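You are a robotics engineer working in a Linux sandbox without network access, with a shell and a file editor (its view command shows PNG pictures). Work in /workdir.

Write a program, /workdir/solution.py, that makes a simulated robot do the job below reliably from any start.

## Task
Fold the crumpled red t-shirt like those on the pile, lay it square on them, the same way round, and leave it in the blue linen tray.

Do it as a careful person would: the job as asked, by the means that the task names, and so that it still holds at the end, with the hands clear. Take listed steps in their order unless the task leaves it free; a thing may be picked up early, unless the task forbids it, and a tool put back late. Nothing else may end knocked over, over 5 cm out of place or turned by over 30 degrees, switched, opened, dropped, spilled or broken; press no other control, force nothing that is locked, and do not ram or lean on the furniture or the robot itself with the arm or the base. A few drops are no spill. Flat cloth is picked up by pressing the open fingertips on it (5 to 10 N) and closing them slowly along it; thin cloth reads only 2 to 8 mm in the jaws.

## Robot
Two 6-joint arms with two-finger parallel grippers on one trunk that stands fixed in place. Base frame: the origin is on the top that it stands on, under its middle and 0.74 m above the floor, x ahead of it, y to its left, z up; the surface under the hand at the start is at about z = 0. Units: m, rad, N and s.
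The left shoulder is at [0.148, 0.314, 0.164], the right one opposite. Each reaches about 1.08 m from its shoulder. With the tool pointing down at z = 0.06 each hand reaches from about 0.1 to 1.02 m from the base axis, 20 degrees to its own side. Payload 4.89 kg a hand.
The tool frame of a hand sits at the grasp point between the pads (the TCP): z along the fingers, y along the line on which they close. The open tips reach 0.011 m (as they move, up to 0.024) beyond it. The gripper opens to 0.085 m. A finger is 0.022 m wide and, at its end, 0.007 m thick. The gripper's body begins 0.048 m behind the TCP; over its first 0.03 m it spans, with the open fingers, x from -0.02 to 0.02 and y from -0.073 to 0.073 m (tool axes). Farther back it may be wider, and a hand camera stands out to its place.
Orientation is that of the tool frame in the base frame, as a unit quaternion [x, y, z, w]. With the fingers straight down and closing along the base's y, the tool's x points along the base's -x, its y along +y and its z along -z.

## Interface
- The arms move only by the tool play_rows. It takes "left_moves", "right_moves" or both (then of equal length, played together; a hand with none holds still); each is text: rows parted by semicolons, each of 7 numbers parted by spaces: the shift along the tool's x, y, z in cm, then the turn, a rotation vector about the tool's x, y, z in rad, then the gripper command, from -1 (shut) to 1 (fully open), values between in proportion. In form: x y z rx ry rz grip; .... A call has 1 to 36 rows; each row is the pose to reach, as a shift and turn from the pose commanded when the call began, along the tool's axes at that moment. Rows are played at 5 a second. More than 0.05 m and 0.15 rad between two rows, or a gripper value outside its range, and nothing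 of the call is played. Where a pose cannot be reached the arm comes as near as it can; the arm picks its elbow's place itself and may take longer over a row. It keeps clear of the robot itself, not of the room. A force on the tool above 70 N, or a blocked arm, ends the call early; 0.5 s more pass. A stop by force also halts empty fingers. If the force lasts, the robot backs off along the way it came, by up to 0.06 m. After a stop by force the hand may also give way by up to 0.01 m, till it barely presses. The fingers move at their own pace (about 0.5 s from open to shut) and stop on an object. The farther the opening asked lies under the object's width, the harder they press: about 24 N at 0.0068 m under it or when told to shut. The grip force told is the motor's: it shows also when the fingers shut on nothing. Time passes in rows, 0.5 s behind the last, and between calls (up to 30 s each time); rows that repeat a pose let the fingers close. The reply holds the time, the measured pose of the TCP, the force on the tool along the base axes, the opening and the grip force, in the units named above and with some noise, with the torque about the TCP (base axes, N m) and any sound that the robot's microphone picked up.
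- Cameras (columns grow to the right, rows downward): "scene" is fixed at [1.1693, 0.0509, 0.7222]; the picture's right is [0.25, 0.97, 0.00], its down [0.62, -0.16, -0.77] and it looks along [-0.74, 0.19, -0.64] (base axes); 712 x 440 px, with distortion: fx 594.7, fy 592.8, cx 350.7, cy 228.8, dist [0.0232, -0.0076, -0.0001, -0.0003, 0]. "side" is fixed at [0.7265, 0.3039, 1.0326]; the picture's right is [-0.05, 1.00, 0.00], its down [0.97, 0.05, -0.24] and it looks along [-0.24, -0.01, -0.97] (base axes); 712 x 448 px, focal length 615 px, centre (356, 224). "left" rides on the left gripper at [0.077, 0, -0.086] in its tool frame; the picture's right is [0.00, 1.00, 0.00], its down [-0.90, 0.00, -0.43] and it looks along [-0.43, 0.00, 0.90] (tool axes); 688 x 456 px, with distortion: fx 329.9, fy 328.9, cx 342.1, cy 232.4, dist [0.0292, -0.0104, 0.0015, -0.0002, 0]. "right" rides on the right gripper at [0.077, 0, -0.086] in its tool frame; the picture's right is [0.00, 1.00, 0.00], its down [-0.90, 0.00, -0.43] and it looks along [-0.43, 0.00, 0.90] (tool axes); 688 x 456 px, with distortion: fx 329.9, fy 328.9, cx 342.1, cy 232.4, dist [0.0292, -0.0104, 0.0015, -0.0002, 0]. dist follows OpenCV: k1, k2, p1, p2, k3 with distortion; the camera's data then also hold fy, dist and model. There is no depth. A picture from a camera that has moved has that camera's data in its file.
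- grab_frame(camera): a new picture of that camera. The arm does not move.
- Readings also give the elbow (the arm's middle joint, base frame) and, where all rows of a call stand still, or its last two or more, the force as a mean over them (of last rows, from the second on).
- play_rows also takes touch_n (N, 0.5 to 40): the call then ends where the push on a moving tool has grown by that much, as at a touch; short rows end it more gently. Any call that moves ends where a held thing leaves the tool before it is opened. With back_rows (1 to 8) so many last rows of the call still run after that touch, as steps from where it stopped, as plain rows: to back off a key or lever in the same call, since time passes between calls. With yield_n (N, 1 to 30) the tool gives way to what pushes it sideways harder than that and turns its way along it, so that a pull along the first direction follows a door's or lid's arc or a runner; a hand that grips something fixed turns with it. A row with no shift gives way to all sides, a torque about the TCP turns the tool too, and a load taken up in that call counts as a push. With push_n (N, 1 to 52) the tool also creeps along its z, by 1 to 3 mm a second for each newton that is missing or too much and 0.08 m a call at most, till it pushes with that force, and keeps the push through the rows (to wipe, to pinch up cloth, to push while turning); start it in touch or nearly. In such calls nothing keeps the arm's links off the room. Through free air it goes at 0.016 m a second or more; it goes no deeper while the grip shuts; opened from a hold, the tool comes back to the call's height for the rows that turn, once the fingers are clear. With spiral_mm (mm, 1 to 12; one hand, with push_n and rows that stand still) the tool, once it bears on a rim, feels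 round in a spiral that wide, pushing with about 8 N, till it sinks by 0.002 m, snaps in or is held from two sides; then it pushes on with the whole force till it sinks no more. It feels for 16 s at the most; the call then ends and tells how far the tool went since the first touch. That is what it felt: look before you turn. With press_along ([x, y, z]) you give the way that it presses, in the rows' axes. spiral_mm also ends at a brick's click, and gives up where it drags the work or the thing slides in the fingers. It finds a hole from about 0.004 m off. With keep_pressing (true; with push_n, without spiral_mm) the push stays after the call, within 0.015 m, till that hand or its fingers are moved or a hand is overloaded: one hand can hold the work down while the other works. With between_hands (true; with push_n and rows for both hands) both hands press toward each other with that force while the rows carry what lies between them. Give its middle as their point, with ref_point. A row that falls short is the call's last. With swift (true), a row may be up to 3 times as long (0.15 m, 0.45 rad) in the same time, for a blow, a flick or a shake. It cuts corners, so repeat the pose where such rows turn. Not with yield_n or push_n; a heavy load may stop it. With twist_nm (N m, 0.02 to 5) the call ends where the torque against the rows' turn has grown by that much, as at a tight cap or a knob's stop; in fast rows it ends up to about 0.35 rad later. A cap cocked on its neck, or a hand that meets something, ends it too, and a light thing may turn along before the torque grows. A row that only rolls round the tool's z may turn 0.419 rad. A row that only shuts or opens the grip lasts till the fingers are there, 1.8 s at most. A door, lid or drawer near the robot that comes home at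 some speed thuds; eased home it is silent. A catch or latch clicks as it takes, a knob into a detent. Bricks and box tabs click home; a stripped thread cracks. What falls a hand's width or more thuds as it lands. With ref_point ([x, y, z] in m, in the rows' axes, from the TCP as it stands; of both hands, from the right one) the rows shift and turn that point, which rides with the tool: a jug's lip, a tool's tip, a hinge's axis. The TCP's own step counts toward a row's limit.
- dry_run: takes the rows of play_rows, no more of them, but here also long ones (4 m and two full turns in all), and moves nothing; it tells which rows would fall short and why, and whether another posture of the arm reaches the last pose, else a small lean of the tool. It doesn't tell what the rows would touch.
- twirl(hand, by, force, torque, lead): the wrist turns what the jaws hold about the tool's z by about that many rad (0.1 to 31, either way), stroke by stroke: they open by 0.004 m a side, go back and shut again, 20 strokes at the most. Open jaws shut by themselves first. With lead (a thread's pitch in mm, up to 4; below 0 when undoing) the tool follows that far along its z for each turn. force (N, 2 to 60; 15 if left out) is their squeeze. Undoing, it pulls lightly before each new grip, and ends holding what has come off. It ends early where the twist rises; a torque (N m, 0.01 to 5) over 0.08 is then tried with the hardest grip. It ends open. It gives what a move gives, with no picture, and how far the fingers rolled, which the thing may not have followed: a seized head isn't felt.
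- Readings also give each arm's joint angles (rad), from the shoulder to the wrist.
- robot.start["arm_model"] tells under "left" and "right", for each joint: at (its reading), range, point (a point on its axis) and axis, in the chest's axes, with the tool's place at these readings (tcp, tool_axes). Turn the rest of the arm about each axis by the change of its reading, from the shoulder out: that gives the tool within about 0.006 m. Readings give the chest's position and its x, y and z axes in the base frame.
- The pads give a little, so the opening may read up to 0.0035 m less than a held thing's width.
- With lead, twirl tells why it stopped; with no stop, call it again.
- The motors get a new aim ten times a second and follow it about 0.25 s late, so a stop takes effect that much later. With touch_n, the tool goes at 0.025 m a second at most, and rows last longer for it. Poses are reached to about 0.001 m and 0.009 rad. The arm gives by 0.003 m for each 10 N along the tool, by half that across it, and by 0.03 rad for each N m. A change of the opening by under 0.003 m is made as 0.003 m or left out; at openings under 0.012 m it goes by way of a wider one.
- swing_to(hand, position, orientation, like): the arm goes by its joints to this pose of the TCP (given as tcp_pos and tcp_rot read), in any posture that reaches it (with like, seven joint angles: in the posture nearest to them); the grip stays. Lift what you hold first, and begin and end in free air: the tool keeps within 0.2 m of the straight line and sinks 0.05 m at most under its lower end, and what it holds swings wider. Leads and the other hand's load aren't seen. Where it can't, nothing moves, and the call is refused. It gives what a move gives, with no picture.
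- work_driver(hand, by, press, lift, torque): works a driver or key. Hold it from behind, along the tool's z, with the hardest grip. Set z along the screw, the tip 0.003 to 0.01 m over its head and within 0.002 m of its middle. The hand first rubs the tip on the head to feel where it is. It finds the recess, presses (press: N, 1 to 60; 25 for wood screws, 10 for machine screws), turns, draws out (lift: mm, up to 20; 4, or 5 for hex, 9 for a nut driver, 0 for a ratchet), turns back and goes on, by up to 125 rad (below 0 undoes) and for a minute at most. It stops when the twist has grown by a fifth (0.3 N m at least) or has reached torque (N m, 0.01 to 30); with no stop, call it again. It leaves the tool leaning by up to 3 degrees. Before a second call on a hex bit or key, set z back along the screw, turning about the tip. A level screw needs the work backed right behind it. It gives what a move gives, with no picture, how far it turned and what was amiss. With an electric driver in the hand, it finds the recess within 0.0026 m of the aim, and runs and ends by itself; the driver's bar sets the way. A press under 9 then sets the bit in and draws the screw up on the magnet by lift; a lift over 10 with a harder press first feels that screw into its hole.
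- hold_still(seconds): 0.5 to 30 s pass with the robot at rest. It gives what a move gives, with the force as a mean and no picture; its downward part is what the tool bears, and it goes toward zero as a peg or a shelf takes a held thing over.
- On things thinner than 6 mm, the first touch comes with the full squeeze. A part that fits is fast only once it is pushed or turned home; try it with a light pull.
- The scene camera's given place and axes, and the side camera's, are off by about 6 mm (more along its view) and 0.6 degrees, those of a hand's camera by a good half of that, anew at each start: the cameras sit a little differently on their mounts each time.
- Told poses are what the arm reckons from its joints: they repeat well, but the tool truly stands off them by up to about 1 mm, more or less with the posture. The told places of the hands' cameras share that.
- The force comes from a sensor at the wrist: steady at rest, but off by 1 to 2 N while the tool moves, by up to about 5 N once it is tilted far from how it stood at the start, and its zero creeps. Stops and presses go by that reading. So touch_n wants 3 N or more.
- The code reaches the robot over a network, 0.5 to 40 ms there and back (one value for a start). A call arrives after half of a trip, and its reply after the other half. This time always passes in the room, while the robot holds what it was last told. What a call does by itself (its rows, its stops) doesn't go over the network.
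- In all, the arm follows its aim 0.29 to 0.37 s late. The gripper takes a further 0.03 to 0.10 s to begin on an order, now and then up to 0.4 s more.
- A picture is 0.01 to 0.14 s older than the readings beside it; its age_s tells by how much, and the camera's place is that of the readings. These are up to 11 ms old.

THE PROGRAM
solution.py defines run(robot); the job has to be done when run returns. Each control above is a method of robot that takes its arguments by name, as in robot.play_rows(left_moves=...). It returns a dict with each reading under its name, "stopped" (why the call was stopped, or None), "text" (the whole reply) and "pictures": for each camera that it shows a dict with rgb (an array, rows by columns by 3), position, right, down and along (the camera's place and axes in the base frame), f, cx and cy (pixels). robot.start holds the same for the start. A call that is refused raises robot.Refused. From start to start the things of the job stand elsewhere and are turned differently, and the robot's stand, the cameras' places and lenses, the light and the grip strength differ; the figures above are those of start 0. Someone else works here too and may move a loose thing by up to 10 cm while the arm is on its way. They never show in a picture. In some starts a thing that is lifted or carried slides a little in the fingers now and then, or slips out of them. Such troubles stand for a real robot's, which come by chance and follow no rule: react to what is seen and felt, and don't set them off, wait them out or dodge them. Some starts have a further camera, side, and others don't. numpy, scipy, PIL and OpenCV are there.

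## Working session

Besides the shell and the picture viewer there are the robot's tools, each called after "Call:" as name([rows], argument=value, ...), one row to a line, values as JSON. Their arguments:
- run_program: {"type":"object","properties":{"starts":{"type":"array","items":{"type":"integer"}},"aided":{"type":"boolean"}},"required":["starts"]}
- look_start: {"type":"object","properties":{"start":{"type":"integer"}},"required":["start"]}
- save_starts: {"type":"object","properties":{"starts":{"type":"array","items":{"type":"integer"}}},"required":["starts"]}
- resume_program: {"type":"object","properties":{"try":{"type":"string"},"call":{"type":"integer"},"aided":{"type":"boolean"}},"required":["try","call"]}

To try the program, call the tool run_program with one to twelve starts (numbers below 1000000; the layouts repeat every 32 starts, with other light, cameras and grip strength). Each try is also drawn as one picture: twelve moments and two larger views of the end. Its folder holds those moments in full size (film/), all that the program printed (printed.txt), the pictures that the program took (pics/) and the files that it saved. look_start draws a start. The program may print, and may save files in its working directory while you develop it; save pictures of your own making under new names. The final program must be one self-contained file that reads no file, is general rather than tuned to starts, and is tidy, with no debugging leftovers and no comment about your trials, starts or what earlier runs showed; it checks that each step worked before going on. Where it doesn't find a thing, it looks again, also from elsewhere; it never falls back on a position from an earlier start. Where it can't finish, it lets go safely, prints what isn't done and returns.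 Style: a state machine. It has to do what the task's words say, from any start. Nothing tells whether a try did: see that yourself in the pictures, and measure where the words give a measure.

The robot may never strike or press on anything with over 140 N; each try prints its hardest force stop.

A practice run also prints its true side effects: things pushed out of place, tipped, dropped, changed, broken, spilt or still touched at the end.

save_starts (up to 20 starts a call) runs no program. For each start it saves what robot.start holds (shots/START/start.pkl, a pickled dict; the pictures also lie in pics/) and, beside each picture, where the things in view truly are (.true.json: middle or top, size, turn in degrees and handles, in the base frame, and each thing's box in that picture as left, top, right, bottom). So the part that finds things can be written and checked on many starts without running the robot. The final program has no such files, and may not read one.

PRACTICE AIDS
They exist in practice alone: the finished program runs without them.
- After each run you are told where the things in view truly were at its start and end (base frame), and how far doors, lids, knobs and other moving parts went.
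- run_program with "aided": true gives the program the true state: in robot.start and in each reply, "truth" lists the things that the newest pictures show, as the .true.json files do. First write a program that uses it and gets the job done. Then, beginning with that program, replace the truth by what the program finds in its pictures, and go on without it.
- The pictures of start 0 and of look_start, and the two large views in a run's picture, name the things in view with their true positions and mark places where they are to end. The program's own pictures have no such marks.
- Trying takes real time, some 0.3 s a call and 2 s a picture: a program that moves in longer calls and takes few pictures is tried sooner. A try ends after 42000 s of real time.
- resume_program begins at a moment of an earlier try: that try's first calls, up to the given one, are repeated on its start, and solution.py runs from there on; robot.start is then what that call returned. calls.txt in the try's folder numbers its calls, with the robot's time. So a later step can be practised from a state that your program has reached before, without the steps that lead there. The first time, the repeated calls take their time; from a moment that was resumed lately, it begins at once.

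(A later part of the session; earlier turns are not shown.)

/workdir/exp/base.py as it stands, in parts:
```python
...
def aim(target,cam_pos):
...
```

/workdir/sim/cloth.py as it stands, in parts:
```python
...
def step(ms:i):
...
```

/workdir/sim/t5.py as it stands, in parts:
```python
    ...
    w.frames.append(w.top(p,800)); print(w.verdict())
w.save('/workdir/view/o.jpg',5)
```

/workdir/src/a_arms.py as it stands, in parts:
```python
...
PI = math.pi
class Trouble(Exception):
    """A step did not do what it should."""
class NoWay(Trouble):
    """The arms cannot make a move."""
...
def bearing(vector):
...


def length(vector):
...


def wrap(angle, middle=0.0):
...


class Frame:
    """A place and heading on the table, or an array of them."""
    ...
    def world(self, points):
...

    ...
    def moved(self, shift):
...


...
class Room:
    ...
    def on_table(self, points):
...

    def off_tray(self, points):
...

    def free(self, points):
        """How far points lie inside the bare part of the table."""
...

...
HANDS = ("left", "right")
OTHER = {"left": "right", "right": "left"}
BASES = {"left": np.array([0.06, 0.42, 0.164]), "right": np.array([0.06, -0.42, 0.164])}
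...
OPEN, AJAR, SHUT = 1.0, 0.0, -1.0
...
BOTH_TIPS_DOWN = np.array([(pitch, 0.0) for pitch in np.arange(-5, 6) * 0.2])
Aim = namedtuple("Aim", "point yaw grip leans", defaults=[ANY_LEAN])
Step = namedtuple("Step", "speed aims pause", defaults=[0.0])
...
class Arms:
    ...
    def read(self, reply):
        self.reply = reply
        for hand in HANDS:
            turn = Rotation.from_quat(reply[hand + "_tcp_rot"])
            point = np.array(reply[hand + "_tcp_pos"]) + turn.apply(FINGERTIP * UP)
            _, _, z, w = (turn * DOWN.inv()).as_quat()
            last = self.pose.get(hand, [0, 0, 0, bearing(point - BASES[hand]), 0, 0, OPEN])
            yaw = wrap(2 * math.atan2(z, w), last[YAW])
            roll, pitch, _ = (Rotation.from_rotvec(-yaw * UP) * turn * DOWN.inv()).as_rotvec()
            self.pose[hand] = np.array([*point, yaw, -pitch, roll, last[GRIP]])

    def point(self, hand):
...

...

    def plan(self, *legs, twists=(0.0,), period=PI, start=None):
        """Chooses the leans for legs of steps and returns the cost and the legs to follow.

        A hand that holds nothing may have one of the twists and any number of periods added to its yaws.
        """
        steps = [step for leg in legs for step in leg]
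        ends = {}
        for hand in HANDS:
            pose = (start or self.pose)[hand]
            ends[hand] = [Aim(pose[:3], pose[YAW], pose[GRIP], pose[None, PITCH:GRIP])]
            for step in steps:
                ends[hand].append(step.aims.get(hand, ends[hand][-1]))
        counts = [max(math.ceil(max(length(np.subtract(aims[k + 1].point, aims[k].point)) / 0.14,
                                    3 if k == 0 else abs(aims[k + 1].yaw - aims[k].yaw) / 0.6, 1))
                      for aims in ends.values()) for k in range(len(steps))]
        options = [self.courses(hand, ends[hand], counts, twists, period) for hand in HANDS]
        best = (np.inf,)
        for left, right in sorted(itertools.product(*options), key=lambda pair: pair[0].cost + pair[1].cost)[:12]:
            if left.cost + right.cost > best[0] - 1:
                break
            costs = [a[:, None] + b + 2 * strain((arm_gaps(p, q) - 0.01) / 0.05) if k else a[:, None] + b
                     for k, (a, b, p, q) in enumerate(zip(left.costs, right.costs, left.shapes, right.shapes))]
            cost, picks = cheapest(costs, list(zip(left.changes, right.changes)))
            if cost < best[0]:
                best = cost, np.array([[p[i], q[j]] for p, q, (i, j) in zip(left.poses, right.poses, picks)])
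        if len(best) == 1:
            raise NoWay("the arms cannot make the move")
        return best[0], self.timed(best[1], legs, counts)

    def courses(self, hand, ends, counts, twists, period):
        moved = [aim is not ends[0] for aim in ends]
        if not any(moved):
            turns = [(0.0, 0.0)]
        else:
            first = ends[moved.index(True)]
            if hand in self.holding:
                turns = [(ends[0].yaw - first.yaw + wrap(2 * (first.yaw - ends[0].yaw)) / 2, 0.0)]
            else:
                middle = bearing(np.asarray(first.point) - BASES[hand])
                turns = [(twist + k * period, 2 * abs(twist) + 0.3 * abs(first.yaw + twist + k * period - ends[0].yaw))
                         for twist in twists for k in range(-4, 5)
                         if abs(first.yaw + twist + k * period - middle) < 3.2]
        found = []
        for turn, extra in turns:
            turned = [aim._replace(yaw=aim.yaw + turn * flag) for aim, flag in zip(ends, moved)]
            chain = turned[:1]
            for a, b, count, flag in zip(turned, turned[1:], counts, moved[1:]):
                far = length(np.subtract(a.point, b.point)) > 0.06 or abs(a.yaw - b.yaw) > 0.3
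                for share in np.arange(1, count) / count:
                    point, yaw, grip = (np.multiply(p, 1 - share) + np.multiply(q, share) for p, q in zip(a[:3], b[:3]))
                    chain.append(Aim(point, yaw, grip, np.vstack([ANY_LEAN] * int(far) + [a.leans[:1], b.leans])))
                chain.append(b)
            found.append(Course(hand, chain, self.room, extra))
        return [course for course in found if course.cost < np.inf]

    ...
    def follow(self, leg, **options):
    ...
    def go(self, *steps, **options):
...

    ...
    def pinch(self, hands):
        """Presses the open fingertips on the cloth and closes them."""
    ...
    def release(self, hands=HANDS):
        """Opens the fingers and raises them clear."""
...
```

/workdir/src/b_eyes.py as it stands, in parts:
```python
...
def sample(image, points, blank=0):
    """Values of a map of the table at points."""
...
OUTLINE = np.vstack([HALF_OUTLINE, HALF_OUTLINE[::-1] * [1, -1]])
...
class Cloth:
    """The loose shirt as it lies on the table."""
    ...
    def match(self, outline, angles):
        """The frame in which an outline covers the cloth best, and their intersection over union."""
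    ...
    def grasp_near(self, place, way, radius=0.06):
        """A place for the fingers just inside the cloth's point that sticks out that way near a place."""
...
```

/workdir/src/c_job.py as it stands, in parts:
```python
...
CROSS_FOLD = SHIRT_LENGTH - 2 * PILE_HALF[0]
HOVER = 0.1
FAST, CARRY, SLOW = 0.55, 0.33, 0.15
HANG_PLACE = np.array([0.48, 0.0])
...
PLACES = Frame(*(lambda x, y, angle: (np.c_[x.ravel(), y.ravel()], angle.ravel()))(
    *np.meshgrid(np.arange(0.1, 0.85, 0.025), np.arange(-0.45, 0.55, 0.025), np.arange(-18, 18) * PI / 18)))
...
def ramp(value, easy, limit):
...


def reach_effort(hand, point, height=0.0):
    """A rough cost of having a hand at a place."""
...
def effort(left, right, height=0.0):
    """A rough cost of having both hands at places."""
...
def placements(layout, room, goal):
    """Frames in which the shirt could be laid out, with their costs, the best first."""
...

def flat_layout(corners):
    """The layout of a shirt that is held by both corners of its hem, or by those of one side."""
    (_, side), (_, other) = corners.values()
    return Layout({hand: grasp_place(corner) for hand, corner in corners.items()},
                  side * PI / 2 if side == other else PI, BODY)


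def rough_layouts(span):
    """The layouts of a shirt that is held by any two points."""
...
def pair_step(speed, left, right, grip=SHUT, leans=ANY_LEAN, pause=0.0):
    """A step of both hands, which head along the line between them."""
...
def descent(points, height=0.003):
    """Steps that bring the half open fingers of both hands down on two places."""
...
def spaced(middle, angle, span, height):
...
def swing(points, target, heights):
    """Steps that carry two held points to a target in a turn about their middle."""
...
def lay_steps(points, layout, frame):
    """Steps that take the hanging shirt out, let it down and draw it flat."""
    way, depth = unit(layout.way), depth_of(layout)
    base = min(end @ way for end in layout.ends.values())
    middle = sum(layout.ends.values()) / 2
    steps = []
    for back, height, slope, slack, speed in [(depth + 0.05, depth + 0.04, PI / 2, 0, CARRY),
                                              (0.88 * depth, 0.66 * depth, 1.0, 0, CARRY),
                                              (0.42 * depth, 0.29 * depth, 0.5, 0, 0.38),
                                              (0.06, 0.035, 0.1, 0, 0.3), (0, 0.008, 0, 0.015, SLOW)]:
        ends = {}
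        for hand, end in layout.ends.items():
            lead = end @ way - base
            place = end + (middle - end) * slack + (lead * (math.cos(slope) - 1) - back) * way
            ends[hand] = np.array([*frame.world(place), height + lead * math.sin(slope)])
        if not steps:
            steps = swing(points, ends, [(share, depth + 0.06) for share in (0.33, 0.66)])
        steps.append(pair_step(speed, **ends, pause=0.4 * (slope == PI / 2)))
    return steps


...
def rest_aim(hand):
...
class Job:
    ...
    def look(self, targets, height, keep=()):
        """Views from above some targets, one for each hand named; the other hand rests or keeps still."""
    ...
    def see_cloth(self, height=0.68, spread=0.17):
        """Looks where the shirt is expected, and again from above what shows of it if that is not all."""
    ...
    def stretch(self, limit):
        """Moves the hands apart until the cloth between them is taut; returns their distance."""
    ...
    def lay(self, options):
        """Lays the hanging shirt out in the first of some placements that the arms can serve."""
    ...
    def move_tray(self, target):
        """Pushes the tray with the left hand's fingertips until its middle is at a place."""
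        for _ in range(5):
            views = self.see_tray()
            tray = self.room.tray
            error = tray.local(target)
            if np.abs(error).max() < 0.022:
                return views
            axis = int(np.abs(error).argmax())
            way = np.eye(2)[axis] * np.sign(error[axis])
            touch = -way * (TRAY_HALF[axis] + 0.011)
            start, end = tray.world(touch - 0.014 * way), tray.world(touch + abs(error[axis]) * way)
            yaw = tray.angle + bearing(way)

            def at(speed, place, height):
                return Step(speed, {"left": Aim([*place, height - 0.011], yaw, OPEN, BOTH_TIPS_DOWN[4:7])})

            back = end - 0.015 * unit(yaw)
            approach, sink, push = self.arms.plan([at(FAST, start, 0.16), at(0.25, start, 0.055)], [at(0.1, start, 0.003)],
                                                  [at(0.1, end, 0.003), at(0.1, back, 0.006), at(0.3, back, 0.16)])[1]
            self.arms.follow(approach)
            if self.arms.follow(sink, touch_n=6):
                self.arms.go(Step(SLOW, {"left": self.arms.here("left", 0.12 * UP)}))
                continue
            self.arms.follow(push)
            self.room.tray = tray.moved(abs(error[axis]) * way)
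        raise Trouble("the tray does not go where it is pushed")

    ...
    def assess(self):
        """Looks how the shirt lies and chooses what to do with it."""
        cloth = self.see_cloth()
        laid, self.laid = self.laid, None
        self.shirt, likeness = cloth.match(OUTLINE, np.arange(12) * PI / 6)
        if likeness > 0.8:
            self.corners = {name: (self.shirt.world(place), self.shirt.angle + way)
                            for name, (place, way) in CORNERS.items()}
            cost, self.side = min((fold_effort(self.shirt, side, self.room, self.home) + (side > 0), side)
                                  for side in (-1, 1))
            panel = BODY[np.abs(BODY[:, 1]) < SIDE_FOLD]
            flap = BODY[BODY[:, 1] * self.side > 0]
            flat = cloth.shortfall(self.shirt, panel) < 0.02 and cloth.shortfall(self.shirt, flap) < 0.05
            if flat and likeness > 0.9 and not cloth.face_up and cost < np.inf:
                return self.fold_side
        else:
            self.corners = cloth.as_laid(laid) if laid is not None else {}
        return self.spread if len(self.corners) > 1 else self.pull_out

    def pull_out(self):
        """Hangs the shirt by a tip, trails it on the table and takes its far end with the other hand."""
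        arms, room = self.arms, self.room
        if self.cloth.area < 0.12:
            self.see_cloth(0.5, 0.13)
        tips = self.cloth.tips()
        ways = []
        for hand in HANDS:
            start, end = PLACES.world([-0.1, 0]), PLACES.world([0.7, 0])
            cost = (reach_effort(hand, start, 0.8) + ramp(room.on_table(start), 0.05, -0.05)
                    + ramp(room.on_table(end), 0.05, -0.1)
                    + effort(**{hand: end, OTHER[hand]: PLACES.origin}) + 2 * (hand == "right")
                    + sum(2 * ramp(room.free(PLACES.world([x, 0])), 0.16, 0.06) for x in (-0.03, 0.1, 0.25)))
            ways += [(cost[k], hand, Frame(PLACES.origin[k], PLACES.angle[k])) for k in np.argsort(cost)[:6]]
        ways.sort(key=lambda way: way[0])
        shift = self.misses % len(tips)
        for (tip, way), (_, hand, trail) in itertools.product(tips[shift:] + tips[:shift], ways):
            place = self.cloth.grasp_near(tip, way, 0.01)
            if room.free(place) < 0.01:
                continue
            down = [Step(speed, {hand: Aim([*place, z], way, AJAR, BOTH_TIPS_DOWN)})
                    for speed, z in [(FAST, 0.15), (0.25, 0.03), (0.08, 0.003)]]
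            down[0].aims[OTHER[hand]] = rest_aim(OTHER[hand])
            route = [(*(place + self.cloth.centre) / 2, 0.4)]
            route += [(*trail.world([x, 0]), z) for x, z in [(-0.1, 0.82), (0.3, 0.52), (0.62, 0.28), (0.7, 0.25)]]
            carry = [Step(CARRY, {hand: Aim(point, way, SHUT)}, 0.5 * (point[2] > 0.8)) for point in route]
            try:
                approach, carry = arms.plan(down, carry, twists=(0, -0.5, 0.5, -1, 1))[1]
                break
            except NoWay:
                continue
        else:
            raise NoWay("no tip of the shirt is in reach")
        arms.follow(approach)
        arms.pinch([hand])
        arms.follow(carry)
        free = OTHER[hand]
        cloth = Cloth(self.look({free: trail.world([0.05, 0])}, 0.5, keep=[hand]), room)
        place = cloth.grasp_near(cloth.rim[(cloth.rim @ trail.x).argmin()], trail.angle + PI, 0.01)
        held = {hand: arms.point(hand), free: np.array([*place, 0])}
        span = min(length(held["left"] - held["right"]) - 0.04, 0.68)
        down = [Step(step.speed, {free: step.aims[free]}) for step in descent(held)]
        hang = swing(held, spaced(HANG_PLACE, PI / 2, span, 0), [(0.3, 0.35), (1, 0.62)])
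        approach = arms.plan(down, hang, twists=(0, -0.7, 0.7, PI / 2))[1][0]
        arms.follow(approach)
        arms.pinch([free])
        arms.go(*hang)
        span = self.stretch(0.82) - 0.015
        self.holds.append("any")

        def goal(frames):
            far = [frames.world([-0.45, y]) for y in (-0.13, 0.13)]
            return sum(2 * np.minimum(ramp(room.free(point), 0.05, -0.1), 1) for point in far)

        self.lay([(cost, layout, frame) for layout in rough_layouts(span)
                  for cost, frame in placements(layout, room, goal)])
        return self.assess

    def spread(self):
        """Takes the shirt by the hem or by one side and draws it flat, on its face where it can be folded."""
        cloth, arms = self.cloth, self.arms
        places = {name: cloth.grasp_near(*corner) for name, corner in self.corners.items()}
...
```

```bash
                for h in HANDS: m+=f" | {_r(o[h+'_tcp_pos'])} F{_r(o[h+'_force'],1)} g{o[h+'_finger_gap']}"
                if o['stopped']: m+=' STOP '+o['stopped'][:80]
                for l in o['text'].split('\n'):
                    if 'reach' in l or 'sound' in l or 'heard' in l: m+='\n      ! '+l[:220]
                _say(' ',m)
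            for t in o.get('truth',None) or []:
                if name=='grab_frame' and t['name']=='red staff t-shirt' and 'neck' in t and t['neck']!=getattr(s,'neck',0): s.neck=t['neck']; _say('    truth open',t['lies_open'],'neck',t['neck'],'own',t['own_corners'],'top',t['top_z'])
            return o
        return call
def _px(p): return ((np.asarray(p)[...,:2]-CORNER)/CELL)[...,::-1].round().astype(np.int32)
_last={}
def _show(tag,views=None,z=0.006,lines=(),dots=(),mask=None):
    views=views or _last['views']; im=np.zeros((*GRID.shape[:2],3),np.float32); n=np.zeros(GRID.shape[:2],np.float32)
    for v in views: c,k=v.from_above(z); im+=c*k[...,None]; n+=k
    im=(np.clip(im/np.maximum(n,1)[...,None]*0.9,0,1)**0.75*255).astype(np.uint8)
    if mask is not None: cv2.drawContours(im,cv2.findContours(mask.astype(np.uint8),0,1)[0],-1,(255,255,0),1)
    for l in lines: cv2.polylines(im,[_px(l)],True,(0,255,255),1)
    for d in dots:
        if d is not None: cv2.circle(im,tuple(map(int,_px(d))),3,(0,255,0),-1)
    im=np.ascontiguousarray(im[::-1,::-1][70:520,100:660]); cv2.putText(im,tag,(4,16),0,0.55,(255,128,0),2); _Log.n+=1
    cv2.imwrite(f'{_Log.dir}/d{_Log.n:02d}_{tag.split()[0]}.jpg',im[:,:,::-1],[1,88])
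def _wrap(owner,name,after):
    f=getattr(owner,name) if not isinstance(owner,dict) else owner[name]
    def g(*a,**k):
        o=f(*a,**k); after(o,*a,**k); return o
    g.__name__=name
    if isinstance(owner,dict): owner[name]=g
    else: setattr(owner,name,g)
def _cloth(o,s,views,room): _last.update(views=list(views),cloth=s,room=room,lines=[],dots=[],tag=''); _say(f'  cloth area {s.area:.3f} hidden {s.hidden:.4f} up {s.face_up} at {_r(s.centre)}')
def _match(o,s,outline,angles): _last['lines'].append(o[0].world(outline)); _last['tag']+=f' {o[1]:.2f}'; _say(f'  match {_fr(o[0])} iou {o[1]:.3f}')
def _laid(o,s,ends): _last['dots']+=[p for p,_ in o.values()]; _say('  as_laid',{k:_r(v[0]) for k,v in o.items()})
def _flush(tag):
    if _last.get('cloth') is not None and _last.get('tag') is not None:
        r=_last['room']; _show(tag+_last['tag'],lines=_last['lines']+[r.table.world(box(r.table_half)),r.tray.world(box(TRAY_HALF))],dots=_last['dots'],mask=_last['cloth'].mask); _last['tag']=None
def _pinch(s,hands,*a,**k):
    if _last.get('dots') is not None: _last['dots']+=[s.point(h) for h in hands]
    _flush(_last.get('state','')); return _pinch0(s,hands,*a,**k)
_pinch0=Arms.pinch; Arms.pinch=_pinch
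_c0=Cloth.__init__
def _c1(s,*a): _flush(_last.get('state','')) if _last.get('lines') else None; _c0(s,*a); _cloth(None,s,*a)
Cloth.__init__=_c1
def _tagged(f):
    def g(*a,**k):
        if _last.get('tag') is None: _last['tag']=''
        return f(*a,**k)
    return g
_wrap(Cloth,'match',_tagged(_match)); _wrap(Cloth,'as_laid',_laid)
_wrap(Cloth,'shortfall',lambda o,*a:_say(f'  shortfall {o:.3f}')); _wrap(Cloth,'edge',lambda o,s,f,p,w:_say(f'  edge from {_r(p)} way {w}: {o:.3f}'))
_wrap(globals(),'find_tray',lambda o,v:_say('  tray',_fr(o[0]),f'seen {o[1]:.2f}'))
_wrap(globals(),'find_pile',lambda o,v,t:(_say('  pile',_fr(o)),_show('pile',v,PILE_TOP,[o.world(PILE_OUTLINE)])))
_wrap(globals(),'find_table',lambda o,v,t:(_say('  table',_fr(o[0]),_r(o[1])),_show('table',v,0,[o[0].world(box(o[1])),t.world(box(TRAY_HALF))])))
_wrap(Job,'look',lambda o,*a,**k:_last.update(seen=o))
def run(robot):
    robot=_Spy(robot); job=Job(robot); state=job.survey
    if DEV['resume']:
        c=np.array(robot.start['left_tcp_pos']+robot.start['right_tcp_pos']); import glob
        S=[_pickle.load(open(f,'rb')) for p in DEV['resume'] for f in glob.glob(p)]; S=min(S,key=lambda d:np.abs(d['at']-c).max())
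        F=lambda v:Frame(*v[1:]) if isinstance(v,tuple) and v[:1]==('F',) else v
        job.__dict__.update({k:F(v) for k,v in S['job'].items()}); job.room.__dict__.update({k:F(v) for k,v in S['room'].items()})
        job.arms.pose=S['pose']; job.arms.holding=S['holding']; job.arms.read(robot.start); state=getattr(job,S['state']); _Log.calls=S['calls']
        if S['cloth']: job.cloth=Cloth.__new__(Cloth); job.cloth.__dict__.update(S['cloth']); job.cloth.evidence=1.0*job.cloth.mask-job.cloth.clear
    DEV.get('setup',lambda j:None)(job)
    for _ in range(DEV['states']):
        name=state.__name__; _say('STATE',name); _last['state']=name
        P=lambda d:{k:('F',v.origin,v.angle) if isinstance(v,Frame) else v for k,v in d.items() if k not in('robot','room','arms','cloth')}
        o=job.arms.reply
        _pickle.dump(dict(at=np.array(list(o['left_tcp_pos'])+list(o['right_tcp_pos'])),job=P(job.__dict__),room=P(job.room.__dict__),pose=job.arms.pose,holding=job.arms.holding,state=name,calls=_Log.calls,
                          cloth=job.cloth and {k:v for k,v in job.cloth.__dict__.items() if k!='evidence'}),open(f'{_Log.dir}/s{_Log.calls:03d}_{name}.pkl','wb'))
        if name==DEV['stop']: break
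        try:
            state=state()
            if name=='check': _show('check',_last['seen'],0.06,[job.pile.world(PILE_OUTLINE)])
        except Trouble as t:
            _say('TROUBLE',name,t)
            if job.misses>=DEV['max_miss']: break
            state=job.recover
        except Exception: _say(_tb.format_exc()); break
        if state is None: break
    _flush('end'); _say('END'); _Log.f.close(); _Log.f=None
E
cat > /workdir/build.sh <<'E'
#!/bin/sh
cd /workdir/src; cat a_arms.py b_eyes.py c_job.py > /workdir/final.py; cat /workdir/final.py dev.py "$@" > /workdir/devsol.py
E
chmod +x /workdir/build.sh; /workdir/build.sh
cd /workdir/sim; python3 - <<'E'
s=open('world.py').read()
s=s.replace("""    def tick(s,ms=20):
        s.t+=ms/1000; lost=False
""","""    def shove(s):
        for h in H:
            tp=tipf(s.gap[h]/0.0425-1); t=s.p[h]+s.R[h].apply([0,0,tp])
            if t[2]<0.009 and s.gap[h]>0.07:
                q=s.pa[:2]@(t-s.pile); e=np.array([0.206,0.171])-np.abs(q)
                if (e>0).all():
                    a=e.argmin(); d=-np.sign(q[a])*e[a]*s.pa[a]
                    if e[a]>0.012: s.note('HIT tray from above'); continue
                    on=(np.abs((X[:,:3]-s.pile)@s.pa[:2].T)<[0.2,0.165]).all(1)&(X[:,2]>0.008)
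                    if on.mean()>0.7: on[:]=True
                    X[on,:3]+=d; s.pile=s.pile+d; s.ptri=s.ptri+d; s.dirty=True
                    for k in(1,2): s.boxes[k]=(s.boxes[k][0]+d,*s.boxes[k][1:]); BOX[k,0,:3]+=d
    def tick(s,ms=20):
        s.t+=ms/1000; lost=False; s.shove()
""")
s=s.replace("""        h,w=shape; parts""","""        if getattr(s,'dirty',0): s.static=np.vstack([boxtris(c,ax,h,n) for c,ax,h,_,n in s.boxes]); s.dirty=False
        h,w=shape; parts""")
s=s.replace("""swift=False,touch_n=None,**kw):
        path={}
""","""swift=False,touch_n=None,push_n=None,**kw):
        path={}
        if push_n:
            for h,m in zip(H,(left_moves,right_moves)):
                if m: z=s.R[h].apply([0,0,1]); t=s.p[h]+0.022*z; s.p[h]=s.p[h]+z*(s.ground(t)+0.001-t[2])/z[2]
""")
s=s.replace("s.base=base\n","s.base=base; s.home=s.pile.copy()\n")
s=s.replace("        return ok,f\"edges","        ok=ok and np.linalg.norm(s.pile-s.home)<0.05\n        return ok,f\"tray {np.linalg.norm(s.pile-s.home):.3f} edges")
open('world.py','w').write(s)
E
cat > go.py <<'E'
import sys,shutil,os,time; from world import *
st=int(sys.argv[1]); opt=eval('dict('+','.join(sys.argv[2:])+')'); d=f'/workdir/sim/out/{st}'; shutil.rmtree(d,ignore_errors=True); os.makedirs(d)
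g={}; exec(compile(open('/workdir/devsol.py').read(),'/workdir/devsol.py','exec'),g); g['_Log'].dir=d; g['DEV'].update(opt)
w=World(st,out=1,slip=opt.get('slip',0)); w.every=opt.get('every',5); t=time.time(); g['run'](w)
w.frames.append(w.top(w.pile,800)); w.save(d+'/film.jpg',6)
print(st,f'{time.time()-t:.0f}s t={w.t:.0f}',w.verdict(),w.notes[:5]); print('  ',' '.join(l.split('STATE')[1].strip() if 'STATE' in l else '['+l.split('TROUBLE')[1].strip()+']' for l in open(d+'/log.txt') if 'STATE' in l or 'TROUBLE' in l))
E
timeout 500 python3 go.py 22; cut -c1-170 out/22/log.txt | tail -40
```

```text
22 25s t=34 (np.False_, 'tray 0.000 edges(near far right left) [ -8.5  -3.7  48.2 -41. ] fill 0.55 neck [ 0.068 -0.497  0.004] up True top 0.054') []
   survey make_room assess pull_out [pull_out the cloth slipped out of the left hand] recover make_room assess pull_out [pull_out the cloth slipped out of the left hand]
    0s t=  0.0 #0 STATE survey
    2s t=  1.7 #1   play  | [0.45, 0.346, 0.619] F[0.2, -0.1, -0.7] g0.085 | [0.45, -0.246, 0.619] F[-0.2, -0.7, -0.4] g0.085
    2s t=  1.7 #3   tray (0.609,0.375,3.4) seen 0.96
    4s t=  3.4 #4   play  | [0.609, 0.432, 0.519] F[0.2, -0.5, 0.0] g0.085 | [0.406, -0.42, 0.445] F[0.2, 0.2, 0.1] g0.085
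    4s t=  3.4 #5   tray (0.610,0.377,183.0) seen 1.00
    4s t=  3.4 #5   pile (0.610,0.377,3.0)
    4s t=  3.4 #5   table (0.380,-0.030,-0.4) [0.461, 0.591]
    5s t=  3.4 #5   cloth area 0.054 hidden 0.0000 up False at [0.663, -0.037]
    5s t=  3.4 #5 STATE make_room
    5s t=  3.4 #5 STATE assess
    7s t=  5.7 #6   play  | [0.625, 0.175, 0.579] F[0.5, -0.4, -0.2] g0.085 | [0.625, -0.249, 0.579] F[0.6, -0.2, 0.2] g0.085
    7s t=  5.7 #8   cloth area 0.055 hidden 0.0000 up False at [0.661, -0.042]
    7s t=  5.7 #8   match (1.722,0.687,-142.3) iou 0.000
    7s t=  5.7 #8 STATE pull_out
    8s t=  6.8 #9   play  | [0.661, 0.144, 0.399] F[-0.4, -0.4, -0.2] g0.085 | [0.661, -0.229, 0.399] F[-0.5, -0.4, -0.1] g0.085
    9s t=  6.8 #11   cloth area 0.058 hidden 0.0000 up False at [0.662, -0.046]
   11s t=  9.5 #12   play  | [0.537, 0.005, 0.025] F[0.3, -0.1, -0.1] g0.0425 | [0.4, -0.42, 0.446] F[-0.3, 0.3, 0.2] g0.085
   12s t= 10.8 #13   play push_n | [0.537, 0.005, 0.023] F[0.4, 0.2, -0.1] g0.003 | [0.4, -0.42, 0.446] F[-0.5, -0.5, 0.7] g0.085
   17s t= 17.9 #14   play  | [0.811, 0.35, 0.272] F[0.1, -0.5, 0.3] g0.0 | [0.4, -0.42, 0.446] F[-0.0, -0.6, -0.3] g0.085
   17s t= 17.9 #14 TROUBLE pull_out the cloth slipped out of the left hand
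   17s t= 17.9 #14 STATE recover
   17s t= 19.4 #15   play  | [0.811, 0.35, 0.382] F[0.6, 0.5, 0.5] g0.0425 | [0.4, -0.42, 0.556] F[0.2, -0.0, 0.7] g0.0425
   17s t= 19.4 #15 STATE make_room
   18s t= 19.4 #15 STATE assess
   19s t= 21.9 #16   play  | [0.624, 0.166, 0.579] F[-0.0, 0.2, 0.4] g0.085 | [0.624, -0.258, 0.579] F[0.3, 0.2, 0.5] g0.085
   19s t= 21.9 #18   cloth area 0.060 hidden 0.0000 up False at [0.663, -0.053]
   19s t= 21.9 #18   match (1.180,0.215,226.9) iou 0.466
   19s t= 21.9 #18 STATE pull_out
   19s t= 23.0 #19   play  | [0.663, 0.134, 0.399] F[0.5, -0.6, -0.5] g0.085 | [0.663, -0.239, 0.399] F[-0.3, -0.1, -0.5] g0.085
   20s t= 23.0 #21   cloth area 0.062 hidden 0.0000 up False at [0.664, -0.054]
   21s t= 25.5 #22   play  | [0.632, -0.17, 0.025] F[-0.3, -0.4, 0.7] g0.0425 | [0.4, -0.42, 0.446] F[-0.0, 0.1, -0.4] g0.085
   21s t= 26.8 #23   play push_n | [0.632, -0.17, 0.023] F[-0.2, 1.1, 0.4] g0.003 | [0.4, -0.42, 0.446] F[-1.1, 0.7, 0.2] g0.085
   25s t= 33.9 #24   play  | [0.811, 0.35, 0.272] F[0.3, 0.4, 0.1] g0.0 | [0.4, -0.42, 0.446] F[0.2, -0.0, -0.3] g0.085
   25s t= 33.9 #24 TROUBLE pull_out the cloth slipped out of the left hand
   25s t= 33.9 #24 END
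```

```bash
cd /workdir/src; python3 - <<'E'
s=open('a_arms.py').read()
s=s.replace("""                    point, yaw, grip = (np.multiply(p, 1 - share) + np.multiply(q, share) for p, q in zip(a[:3], b[:3]))
                    chain.append(Aim(point, yaw, grip,""","""                    point, yaw = (np.multiply(p, 1 - share) + np.multiply(q, share) for p, q in zip(a[:2], b[:2]))
                    chain.append(Aim(point, yaw, b.grip,""")
s=s.replace("for a, b, count, flag in zip(turned, turned[1:], counts, moved[1:]):","for a, b, count in zip(turned, turned[1:], counts):")
open('a_arms.py','w').write(s)
E
/workdir/build.sh; cd ../sim; (timeout 550 python3 go.py 22 & timeout 550 python3 go.py 4; wait); grep -v ' play ' out/22/log.txt | cut -c1-170 | tail -40
```

```text
4 8s t=6 (np.False_, 'tray 0.000 edges(near far right left) [ -6.6  -4.2  43.8 -41.9] fill 0.54 neck [ 0.001 -0.496  0.018] up True top 0.061') []
   survey make_room [make_room the arms cannot make the move] recover make_room [make_room the arms cannot make the move]
22 178s t=283 (np.False_, 'tray 0.000 edges(near far right left) [-18.    7.9  12.1 -14.5] fill 0.56 neck [ 0.133 -0.071  0.045] up True top 0.306') []
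   survey make_room assess pull_out assess pull_out assess pull_out assess pull_out assess pull_out assess pull_out assess pull_out assess pull_out [pull_out the shirt is not in sight] recover make_room assess pull_out [pull_out the shirt is not in sight]
   68s t=108.3 #56   as_laid {}
   68s t=108.3 #56 STATE pull_out
   69s t=109.4 #59   cloth area 0.097 hidden 0.0000 up False at [0.321, -0.131]
   78s t=121.9 #64   cloth area 0.014 hidden 0.0022 up False at [0.568, 0.096]
   86s t=139.8 #70 STATE assess
   87s t=143.1 #73   cloth area 0.141 hidden 0.0000 up False at [0.529, -0.115]
   87s t=143.1 #73   match (0.445,-0.231,53.4) iou 0.577
   87s t=143.1 #73   as_laid {}
   87s t=143.1 #73 STATE pull_out
   93s t=155.7 #78   cloth area 0.013 hidden 0.0019 up False at [0.62, 0.091]
  103s t=173.8 #84 STATE assess
  105s t=176.1 #87   cloth area 0.109 hidden 0.0000 up False at [0.555, -0.052]
  105s t=176.1 #87   match (1.092,0.082,172.3) iou 0.450
  105s t=176.1 #87   as_laid {}
  105s t=176.1 #87 STATE pull_out
  106s t=177.2 #90   cloth area 0.109 hidden 0.0000 up False at [0.556, -0.05]
  112s t=190.2 #95   cloth area 0.011 hidden 0.0019 up False at [0.617, 0.098]
  121s t=208.3 #101 STATE assess
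  123s t=210.6 #104   cloth area 0.107 hidden 0.0000 up False at [0.55, -0.063]
  123s t=210.6 #104   match (0.440,-0.031,335.1) iou 0.517
  123s t=210.6 #104   as_laid {}
  123s t=210.6 #104 STATE pull_out
  124s t=211.7 #107   cloth area 0.107 hidden 0.0000 up False at [0.551, -0.061]
  132s t=224.1 #112   cloth area 0.011 hidden 0.0017 up False at [0.566, 0.097]
  144s t=243.1 #118 STATE assess
  147s t=246.6 #121   cloth area 0.074 hidden 0.0000 up False at [0.512, -0.039]
  147s t=246.6 #121   match (1.086,0.753,-14.3) iou 0.000
  147s t=246.6 #121   as_laid {}
  147s t=246.6 #121 STATE pull_out
  148s t=247.7 #124   cloth area 0.075 hidden 0.0000 up False at [0.513, -0.041]
  157s t=260.1 #129 TROUBLE pull_out the shirt is not in sight
  157s t=260.1 #129 STATE recover
  163s t=268.2 #132 STATE make_room
  163s t=268.2 #132 STATE assess
  165s t=269.9 #135   cloth area 0.037 hidden 0.0000 up True at [0.463, -0.171]
  166s t=269.9 #135   match (1.326,0.235,-84.4) iou 0.000
  166s t=269.9 #135 STATE pull_out
  167s t=270.8 #138   cloth area 0.040 hidden 0.0000 up True at [0.468, -0.169]
  178s t=283.1 #143 TROUBLE pull_out the shirt is not in sight
  178s t=283.1 #143 END
```

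```bash
cd /workdir; cat > tools/dm.py <<'E'
import sys,glob,cv2,numpy as np
# dm.py cols width files...  montage without gamma
cols,w=int(sys.argv[1]),int(sys.argv[2]); ims=[cv2.imread(f) for f in sys.argv[3:]]; h=int(w*ims[0].shape[0]/ims[0].shape[1])
ims=[cv2.resize(i,(w,h),interpolation=cv2.INTER_AREA) for i in ims]
for i,f in zip(ims,sys.argv[3:]): cv2.putText(i,f.split('/')[-2].split('start')[-1]+' '+f.split('/')[-1][:3],(3,h-5),0,0.42,(0,255,255),1)
ims+=[ims[0]*0]*(-len(ims)%cols)
cv2.imwrite('/workdir/view/o.jpg',np.vstack([np.hstack(ims[i:i+cols]) for i in range(0,len(ims),cols)]),[1,88])
E
python3 tools/dm.py 4 340 $(ls sim/out/22/d*.jpg | head -8); head -32 sim/out/22/log.txt | cut -c1-150 | tail -20; cat sim/out/4/log.txt | cut -c1-150 | head -14
```

```text
    8s t=  5.7 #8   match (1.722,0.687,-142.3) iou 0.000
    8s t=  5.7 #8 STATE pull_out
    8s t=  6.8 #9   play  | [0.661, 0.144, 0.399] F[-0.4, -0.4, -0.2] g0.085 | [0.661, -0.229, 0.399] F[-0.5, -0.4, -0.1] g0.085
    9s t=  6.8 #11   cloth area 0.058 hidden 0.0000 up False at [0.662, -0.046]
   12s t=  9.5 #12   play  | [0.537, 0.005, 0.025] F[0.3, -0.1, -0.1] g0.0425 | [0.4, -0.42, 0.446] F[-0.3, 0.3, 0.2] g0.085
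   13s t= 10.8 #13   play push_n | [0.537, 0.005, 0.023] F[0.4, 0.2, -0.1] g0.003 | [0.4, -0.42, 0.446] F[-0.5, -0.5, 0.7] g0.085
   16s t= 17.9 #14   play  | [0.811, 0.35, 0.272] F[-0.6, 0.8, -1.0] g0.003 | [0.4, -0.42, 0.446] F[-0.1, 0.2, -0.3] g0.085
   17s t= 19.6 #15   play  | [0.811, 0.35, 0.272] F[0.0, -0.6, -1.7] g0.003 | [0.313, -0.124, 0.399] F[-0.2, 0.7, 0.3] g0.085
   17s t= 19.6 #16   cloth area 0.011 hidden 0.0020 up False at [0.579, 0.101]
   18s t= 22.5 #17   play  | [0.811, 0.35, 0.272] F[-0.6, -0.2, -0.7] g0.003 | [0.517, 0.076, 0.025] F[0.3, -0.6, -0.3] g0.0425
   19s t= 23.8 #18   play push_n | [0.811, 0.35, 0.272] F[-0.6, -0.6, -0.6] g0.003 | [0.517, 0.076, 0.023] F[0.1, 0.0, -0.1] g0.003
   20s t= 26.7 #19   play  | [0.474, 0.217, 0.641] F[-0.3, -0.2, -1.3] g0.003 | [0.474, -0.217, 0.641] F[0.2, -0.0, -0.4] g0.003
   21s t= 30.3 #20   play touch_n | [0.474, 0.293, 0.641] F[0.0, -9.6, -0.8] g0.003 | [0.474, -0.293, 0.641] F[0.1, 10.8, -0.4] g0.003 STOP touch
   24s t= 36.4 #21   play  | [0.492, 0.102, 0.029] F[0.1, -1.8, -0.8] g0.003 | [0.773, -0.384, 0.029] F[-0.3, 2.4, 0.4] g0.003
   25s t= 37.9 #22   play  | [0.492, 0.102, 0.139] F[0.1, -0.4, -0.6] g0.0425 | [0.773, -0.384, 0.139] F[0.2, -0.1, 0.2] g0.0425
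   25s t= 37.9 #22 STATE assess
   26s t= 41.2 #23   play  | [0.4, -0.024, 0.579] F[0.4, 0.1, 0.2] g0.085 | [0.4, -0.476, 0.579] F[0.4, 0.3, 0.4] g0.085
   27s t= 41.2 #25   cloth area 0.144 hidden 0.0000 up False at [0.499, -0.094]
   27s t= 41.2 #25   match (0.425,-0.200,57.9) iou 0.561
   27s t= 41.2 #25   as_laid {}
    3s t=  0.0 #0 STATE survey
    5s t=  1.7 #1   play  | [0.45, 0.346, 0.619] F[0.8, -0.1, 0.3] g0.085 | [0.45, -0.246, 0.619] F[0.6, -0.5, 0.2] g0.085
    5s t=  1.7 #3   tray (0.524,0.290,-39.9) seen 1.00
    6s t=  3.4 #4   play  | [0.524, 0.346, 0.519] F[-0.7, 1.1, 0.4] g0.085 | [0.406, -0.42, 0.445] F[0.2, 0.2, 0.2] g0.085
    7s t=  3.4 #5   tray (0.524,0.291,139.9) seen 1.00
    7s t=  3.4 #5   pile (0.524,0.292,-40.1)
    7s t=  3.4 #5   table (0.188,0.167,-45.3) [0.422, 0.513]
    7s t=  3.4 #5   cloth area 0.048 hidden 0.0000 up True at [0.265, -0.042]
    7s t=  3.4 #5 STATE make_room
    8s t=  4.1 #6   play  | [0.524, 0.348, 0.519] F[0.1, -0.5, 0.1] g0.085 | [0.406, -0.42, 0.445] F[0.0, 0.1, 0.1] g0.085
    8s t=  4.1 #7   tray (0.525,0.291,-40.1) seen 1.00
    8s t=  4.1 #7 TROUBLE make_room the arms cannot make the move
    8s t=  4.1 #7 STATE recover
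    9s t=  5.6 #8   play  | [0.524, 0.348, 0.629] F[-0.2, 0.5, 0.2] g0.0425 | [0.406, -0.42, 0.555] F[-0.4, -0.1, -0.4] g0.0425
```

View /workdir/view/o.jpg

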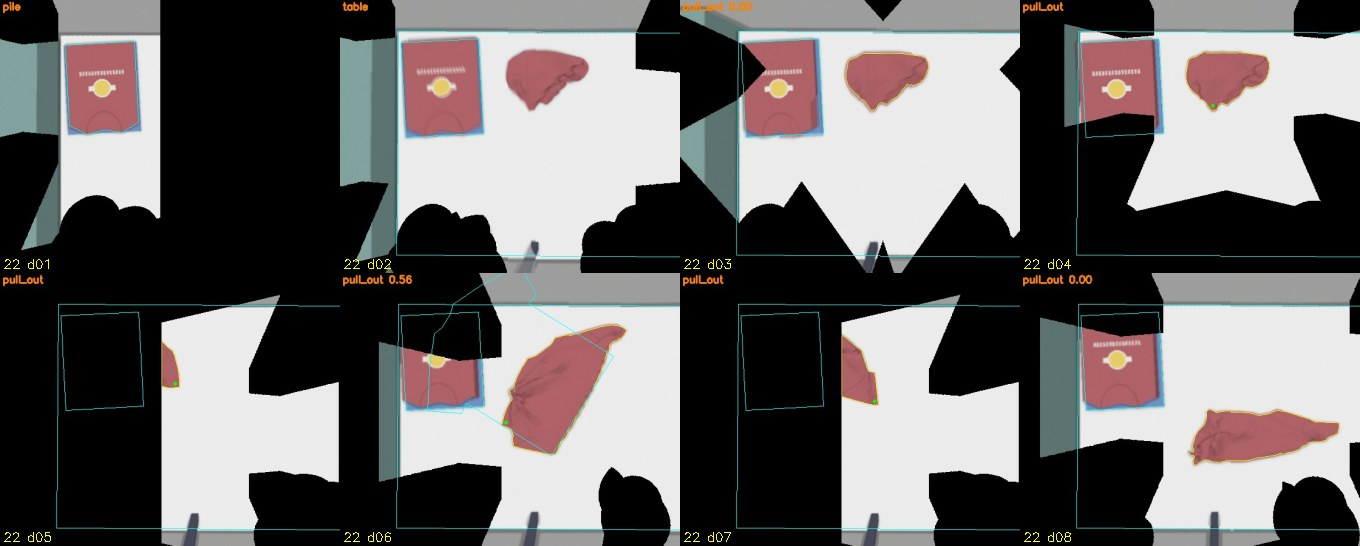

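```bash
cd /workdir/src; python3 - <<'E'
s=open('c_job.py').read()
a=s.index("    def pull_out(self):"); b=s.index("    def spread(self):")
s=s[:a]+'''    def pull_out(self):
        """Pinches a tip of the heap and lifts it."""
        if self.cloth.area < 0.12:
            self.see_cloth(0.5, 0.13)
        tips = [(self.cloth.grasp_near(tip, way, 0.01), way) for tip, way in self.cloth.tips()]
        tips = [(place, way) for place, way in tips if self.room.free(place) > 0.01]
        for (place, way), hand in itertools.product(tips[self.misses % 3:] + tips, HANDS):
            down = [Step(speed, {hand: Aim([*place, z], way, AJAR, BOTH_TIPS_DOWN)})
                    for speed, z in [(FAST, 0.15), (0.25, 0.03), (0.08, 0.003)]]
            down[0].aims[OTHER[hand]] = rest_aim(OTHER[hand])
            rise = [Step(CARRY, {hand: Aim([*(place + self.cloth.centre) / 2, 0.3], way, SHUT)})]
            try:
                approach, rise = self.arms.plan(down, rise, twists=(0, -0.5, 0.5, -1, 1))[1]
            except NoWay:
                continue
            self.arms.follow(approach)
            self.arms.pinch([hand])
            self.holder, self.trailings = hand, 0
            self.arms.follow(rise)
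            return self.trail
        raise NoWay("no tip of the shirt is in reach")

    def trail(self):
        """Hangs the shirt from one hand and trails it on the table, so that its lowest corner ends farthest off."""
        arms, hand = self.arms, self.holder
        for line in trail_lines(hand, self.room):
            yaw = bearing(line.world([0.3, 0]) - BASES[hand][:2])
            steps = [Step(CARRY, {hand: Aim([*line.world([x, 0]), z], yaw, SHUT)}, pause)
                     for x, z, pause in [(-0.08, 0.82, 0.6), (0.3, 0.52, 0), (0.6, 0.3, 0), (0.7, 0.27, 0)]]
            steps[0].aims[OTHER[hand]] = rest_aim(OTHER[hand])
            try:
                leg = arms.plan(steps, twists=(0, -0.8, 0.8, PI / 2), loose=[hand])[1][0]
            except NoWay:
                continue
            arms.follow(leg)
            self.line = line
            self.trailings += 1
            return self.take_far_end
        raise NoWay("there is no room to trail the shirt")

    def take_far_end(self):
        """Takes the trailing end with the free hand and stretches the shirt between the hands."""
        arms, line, hand = self.arms, self.line, OTHER[self.holder]
        cloth = Cloth(self.look({hand: line.world([0.12, 0])}, 0.6, keep=[self.holder]), self.room)
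        tip = cloth.rim[(cloth.rim @ line.x).argmin()]
        if sample(cloth.clear, tip - 0.02 * line.x) < 0.5:
            raise Trouble("the shirt's far end is not in sight")
        held = {self.holder: arms.point(self.holder), hand: np.array([*cloth.grasp_near(tip, line.angle + PI, 0.01), 0])}
        span = min(length(held["left"] - held["right"]) - 0.03, 0.68)
        down = [Step(step.speed, {hand: step.aims[hand]}) for step in descent(held)]
        hang = swing(held, spaced(HANG_PLACE, PI / 2, span, 0), [(0.3, 0.38), (1, 0.62)])
        approach, hang = arms.plan(down, hang, twists=(0, -0.8, 0.8, PI / 2), loose=[self.holder])[1]
        arms.follow(approach)
        arms.pinch([hand])
        arms.follow(hang)
        self.span = self.stretch(0.82) - 0.015
        if self.span > DIAGONAL or self.trailings > 2:
            return self.lay_open
        arms.go(pair_step(CARRY, **spaced(HANG_PLACE, PI / 2, 0.3, 0.7)))
        arms.release([self.holder])
        self.holder = hand
        return self.trail

    def lay_open(self):
        """Lays the shirt down from the two corners by which it is stretched."""
        def goal(frames):
            far = [frames.world([-0.45, y]) for y in (-0.13, 0.13)]
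            return sum(2 * np.minimum(ramp(self.room.free(point), 0.05, -0.1), 1) for point in far)

        self.holds.append("diagonal")
        self.lay([(cost, layout, frame) for layout in rough_layouts(self.span)
                  for cost, frame in placements(layout, self.room, goal)])
        return self.assess

'''+s[b:]
s=s.replace('''def flat_layout(corners):''','''def trail_lines(hand, room):
    """Frames along whose x a hand could trail the shirt, whose far end comes to lie near their origin."""
    start, end = PLACES.world([-0.08, 0]), PLACES.world([0.7, 0])
    cost = (reach_effort(hand, start, 0.82) + ramp(room.on_table(start), 0.08, -0.03)
            + ramp(room.on_table(end), 0.05, -0.2) + effort(**{hand: end, OTHER[hand]: PLACES.world([0.08, 0])})
            + sum(2 * ramp(room.free(PLACES.world([x, 0])), 0.15, 0.05) for x in (-0.02, 0.12, 0.26))
            + 2 * ramp(room.off_tray(PLACES.world([0.45, 0])), 0.12, 0))
    return [Frame(PLACES.origin[k], PLACES.angle[k]) for k in np.argsort(cost)[:30:2] if cost[k] < np.inf]


def flat_layout(corners):''')
s=s.replace("HOVER = 0.1\n","DIAGONAL = 0.7\nHOVER = 0.1\n")
s=s.replace("""            approach, sink, push = self.arms.plan([at(FAST, start, 0.16), at(0.25, start, 0.055)], [at(0.1, start, 0.003)],
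                                                  [at(0.1, end, 0.003), at(0.1, back, 0.006), at(0.3, back, 0.16)])[1]
""","""            self.room.tray = None
            try:
                approach, sink, push = self.arms.plan(
                    [at(FAST, start, 0.16), at(0.25, start, 0.055)], [at(0.1, start, 0.003)],
                    [at(0.1, end, 0.003), at(0.1, back, 0.006), at(0.3, back, 0.16)])[1]
            finally:
                self.room.tray = tray
""")
s=s.replace("        self.shirt, likeness = cloth.match(OUTLINE, np.arange(12) * PI / 6)\n","        self.shirt, likeness = cloth.match(OUTLINE, np.arange(12) * PI / 6) if cloth.area > 0.2 else (None, 0)\n")
open('c_job.py','w').write(s)
s=open('a_arms.py').read()
s=s.replace("twists=(0.0,), period=PI, start=None):","twists=(0.0,), period=PI, loose=()):").replace("(start or self.pose)[hand]","self.pose[hand]")
s=s.replace("A hand that holds nothing may have one of the twists and any number of periods added to its yaws.","A hand that holds nothing, or is named as loose, may have one of the twists and any number of\n        periods added to its yaws. The others keep the twist that they have toward their first aim.")
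s=s.replace("self.courses(hand, ends[hand], counts, twists, period) for hand in HANDS]","self.courses(hand, ends[hand], counts, twists, period, hand in self.holding - set(loose))\n                   for hand in HANDS]")
s=s.replace("def courses(self, hand, ends, counts, twists, period):","def courses(self, hand, ends, counts, twists, period, bound):").replace("            if hand in self.holding:\n                turns = [(ends[0].yaw - first.yaw + wrap(2 * (first.yaw - ends[0].yaw)) / 2, 0.0)]","            if bound:\n                turns = [(ends[0].yaw - first.yaw, 0.0)]")
open('a_arms.py','w').write(s)
s=open('c_job.py').read()
s=s.replace("""            steps = swing(points, ends, [(share, depth + 0.06) for share in (0.33, 0.66)])""","""            steps = swing(points, ends, [(share, depth + 0.06) for share in (0.02, 0.33, 0.66)])""")
open('c_job.py','w').write(s)
E
/workdir/build.sh; cd ../sim; (timeout 550 python3 go.py 22 states=16 & timeout 550 python3 go.py 4 states=16; wait); cd ..; python3 tools/dm.py 5 280 $(ls sim/out/22/d*.jpg | tail -n +4| head -10) $(ls sim/out/4/d*.jpg | tail -n +4| head -10)
```

```text
22 39s t=46 (np.False_, 'tray 0.000 edges(near far right left) [ 19.  -35.4  -8.6  13.2] fill 0.47 neck [-0.294  0.209  0.113] up True top 0.309') []
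   survey make_room assess pull_out trail take_far_end [take_far_end the shirt is not in sight] recover make_room assess pull_out trail take_far_end [take_far_end the shirt is not in sight]
4 119s t=113 (np.False_, 'tray 0.389 edges(near far right left) [-30.4  19.8  73.3 -71.3] fill 0.00 neck [ 0.238 -0.712  0.037] up False top 0.284') [(6.8, 'HIT tips left -0.008'), (48.3, 'unreach left [0.47 0.15 0.79] -0.001 q1=0.43 q2=0.32 q3=0.04 s5=0.97 q6=-1.21 r=0.38'), (76.4, 'HIT mast right -0.008'), (105.8, 'unreach left [0.47 0.15 0.79] -0.001 q1=0.43 q2=0.32 q3=0.04 s5=0.97 q6=-1.21 r=0.38')]
   survey make_room [make_room the arms cannot make the move] recover make_room assess pull_out trail take_far_end trail take_far_end lay_open assess pull_out trail take_far_end trail
```

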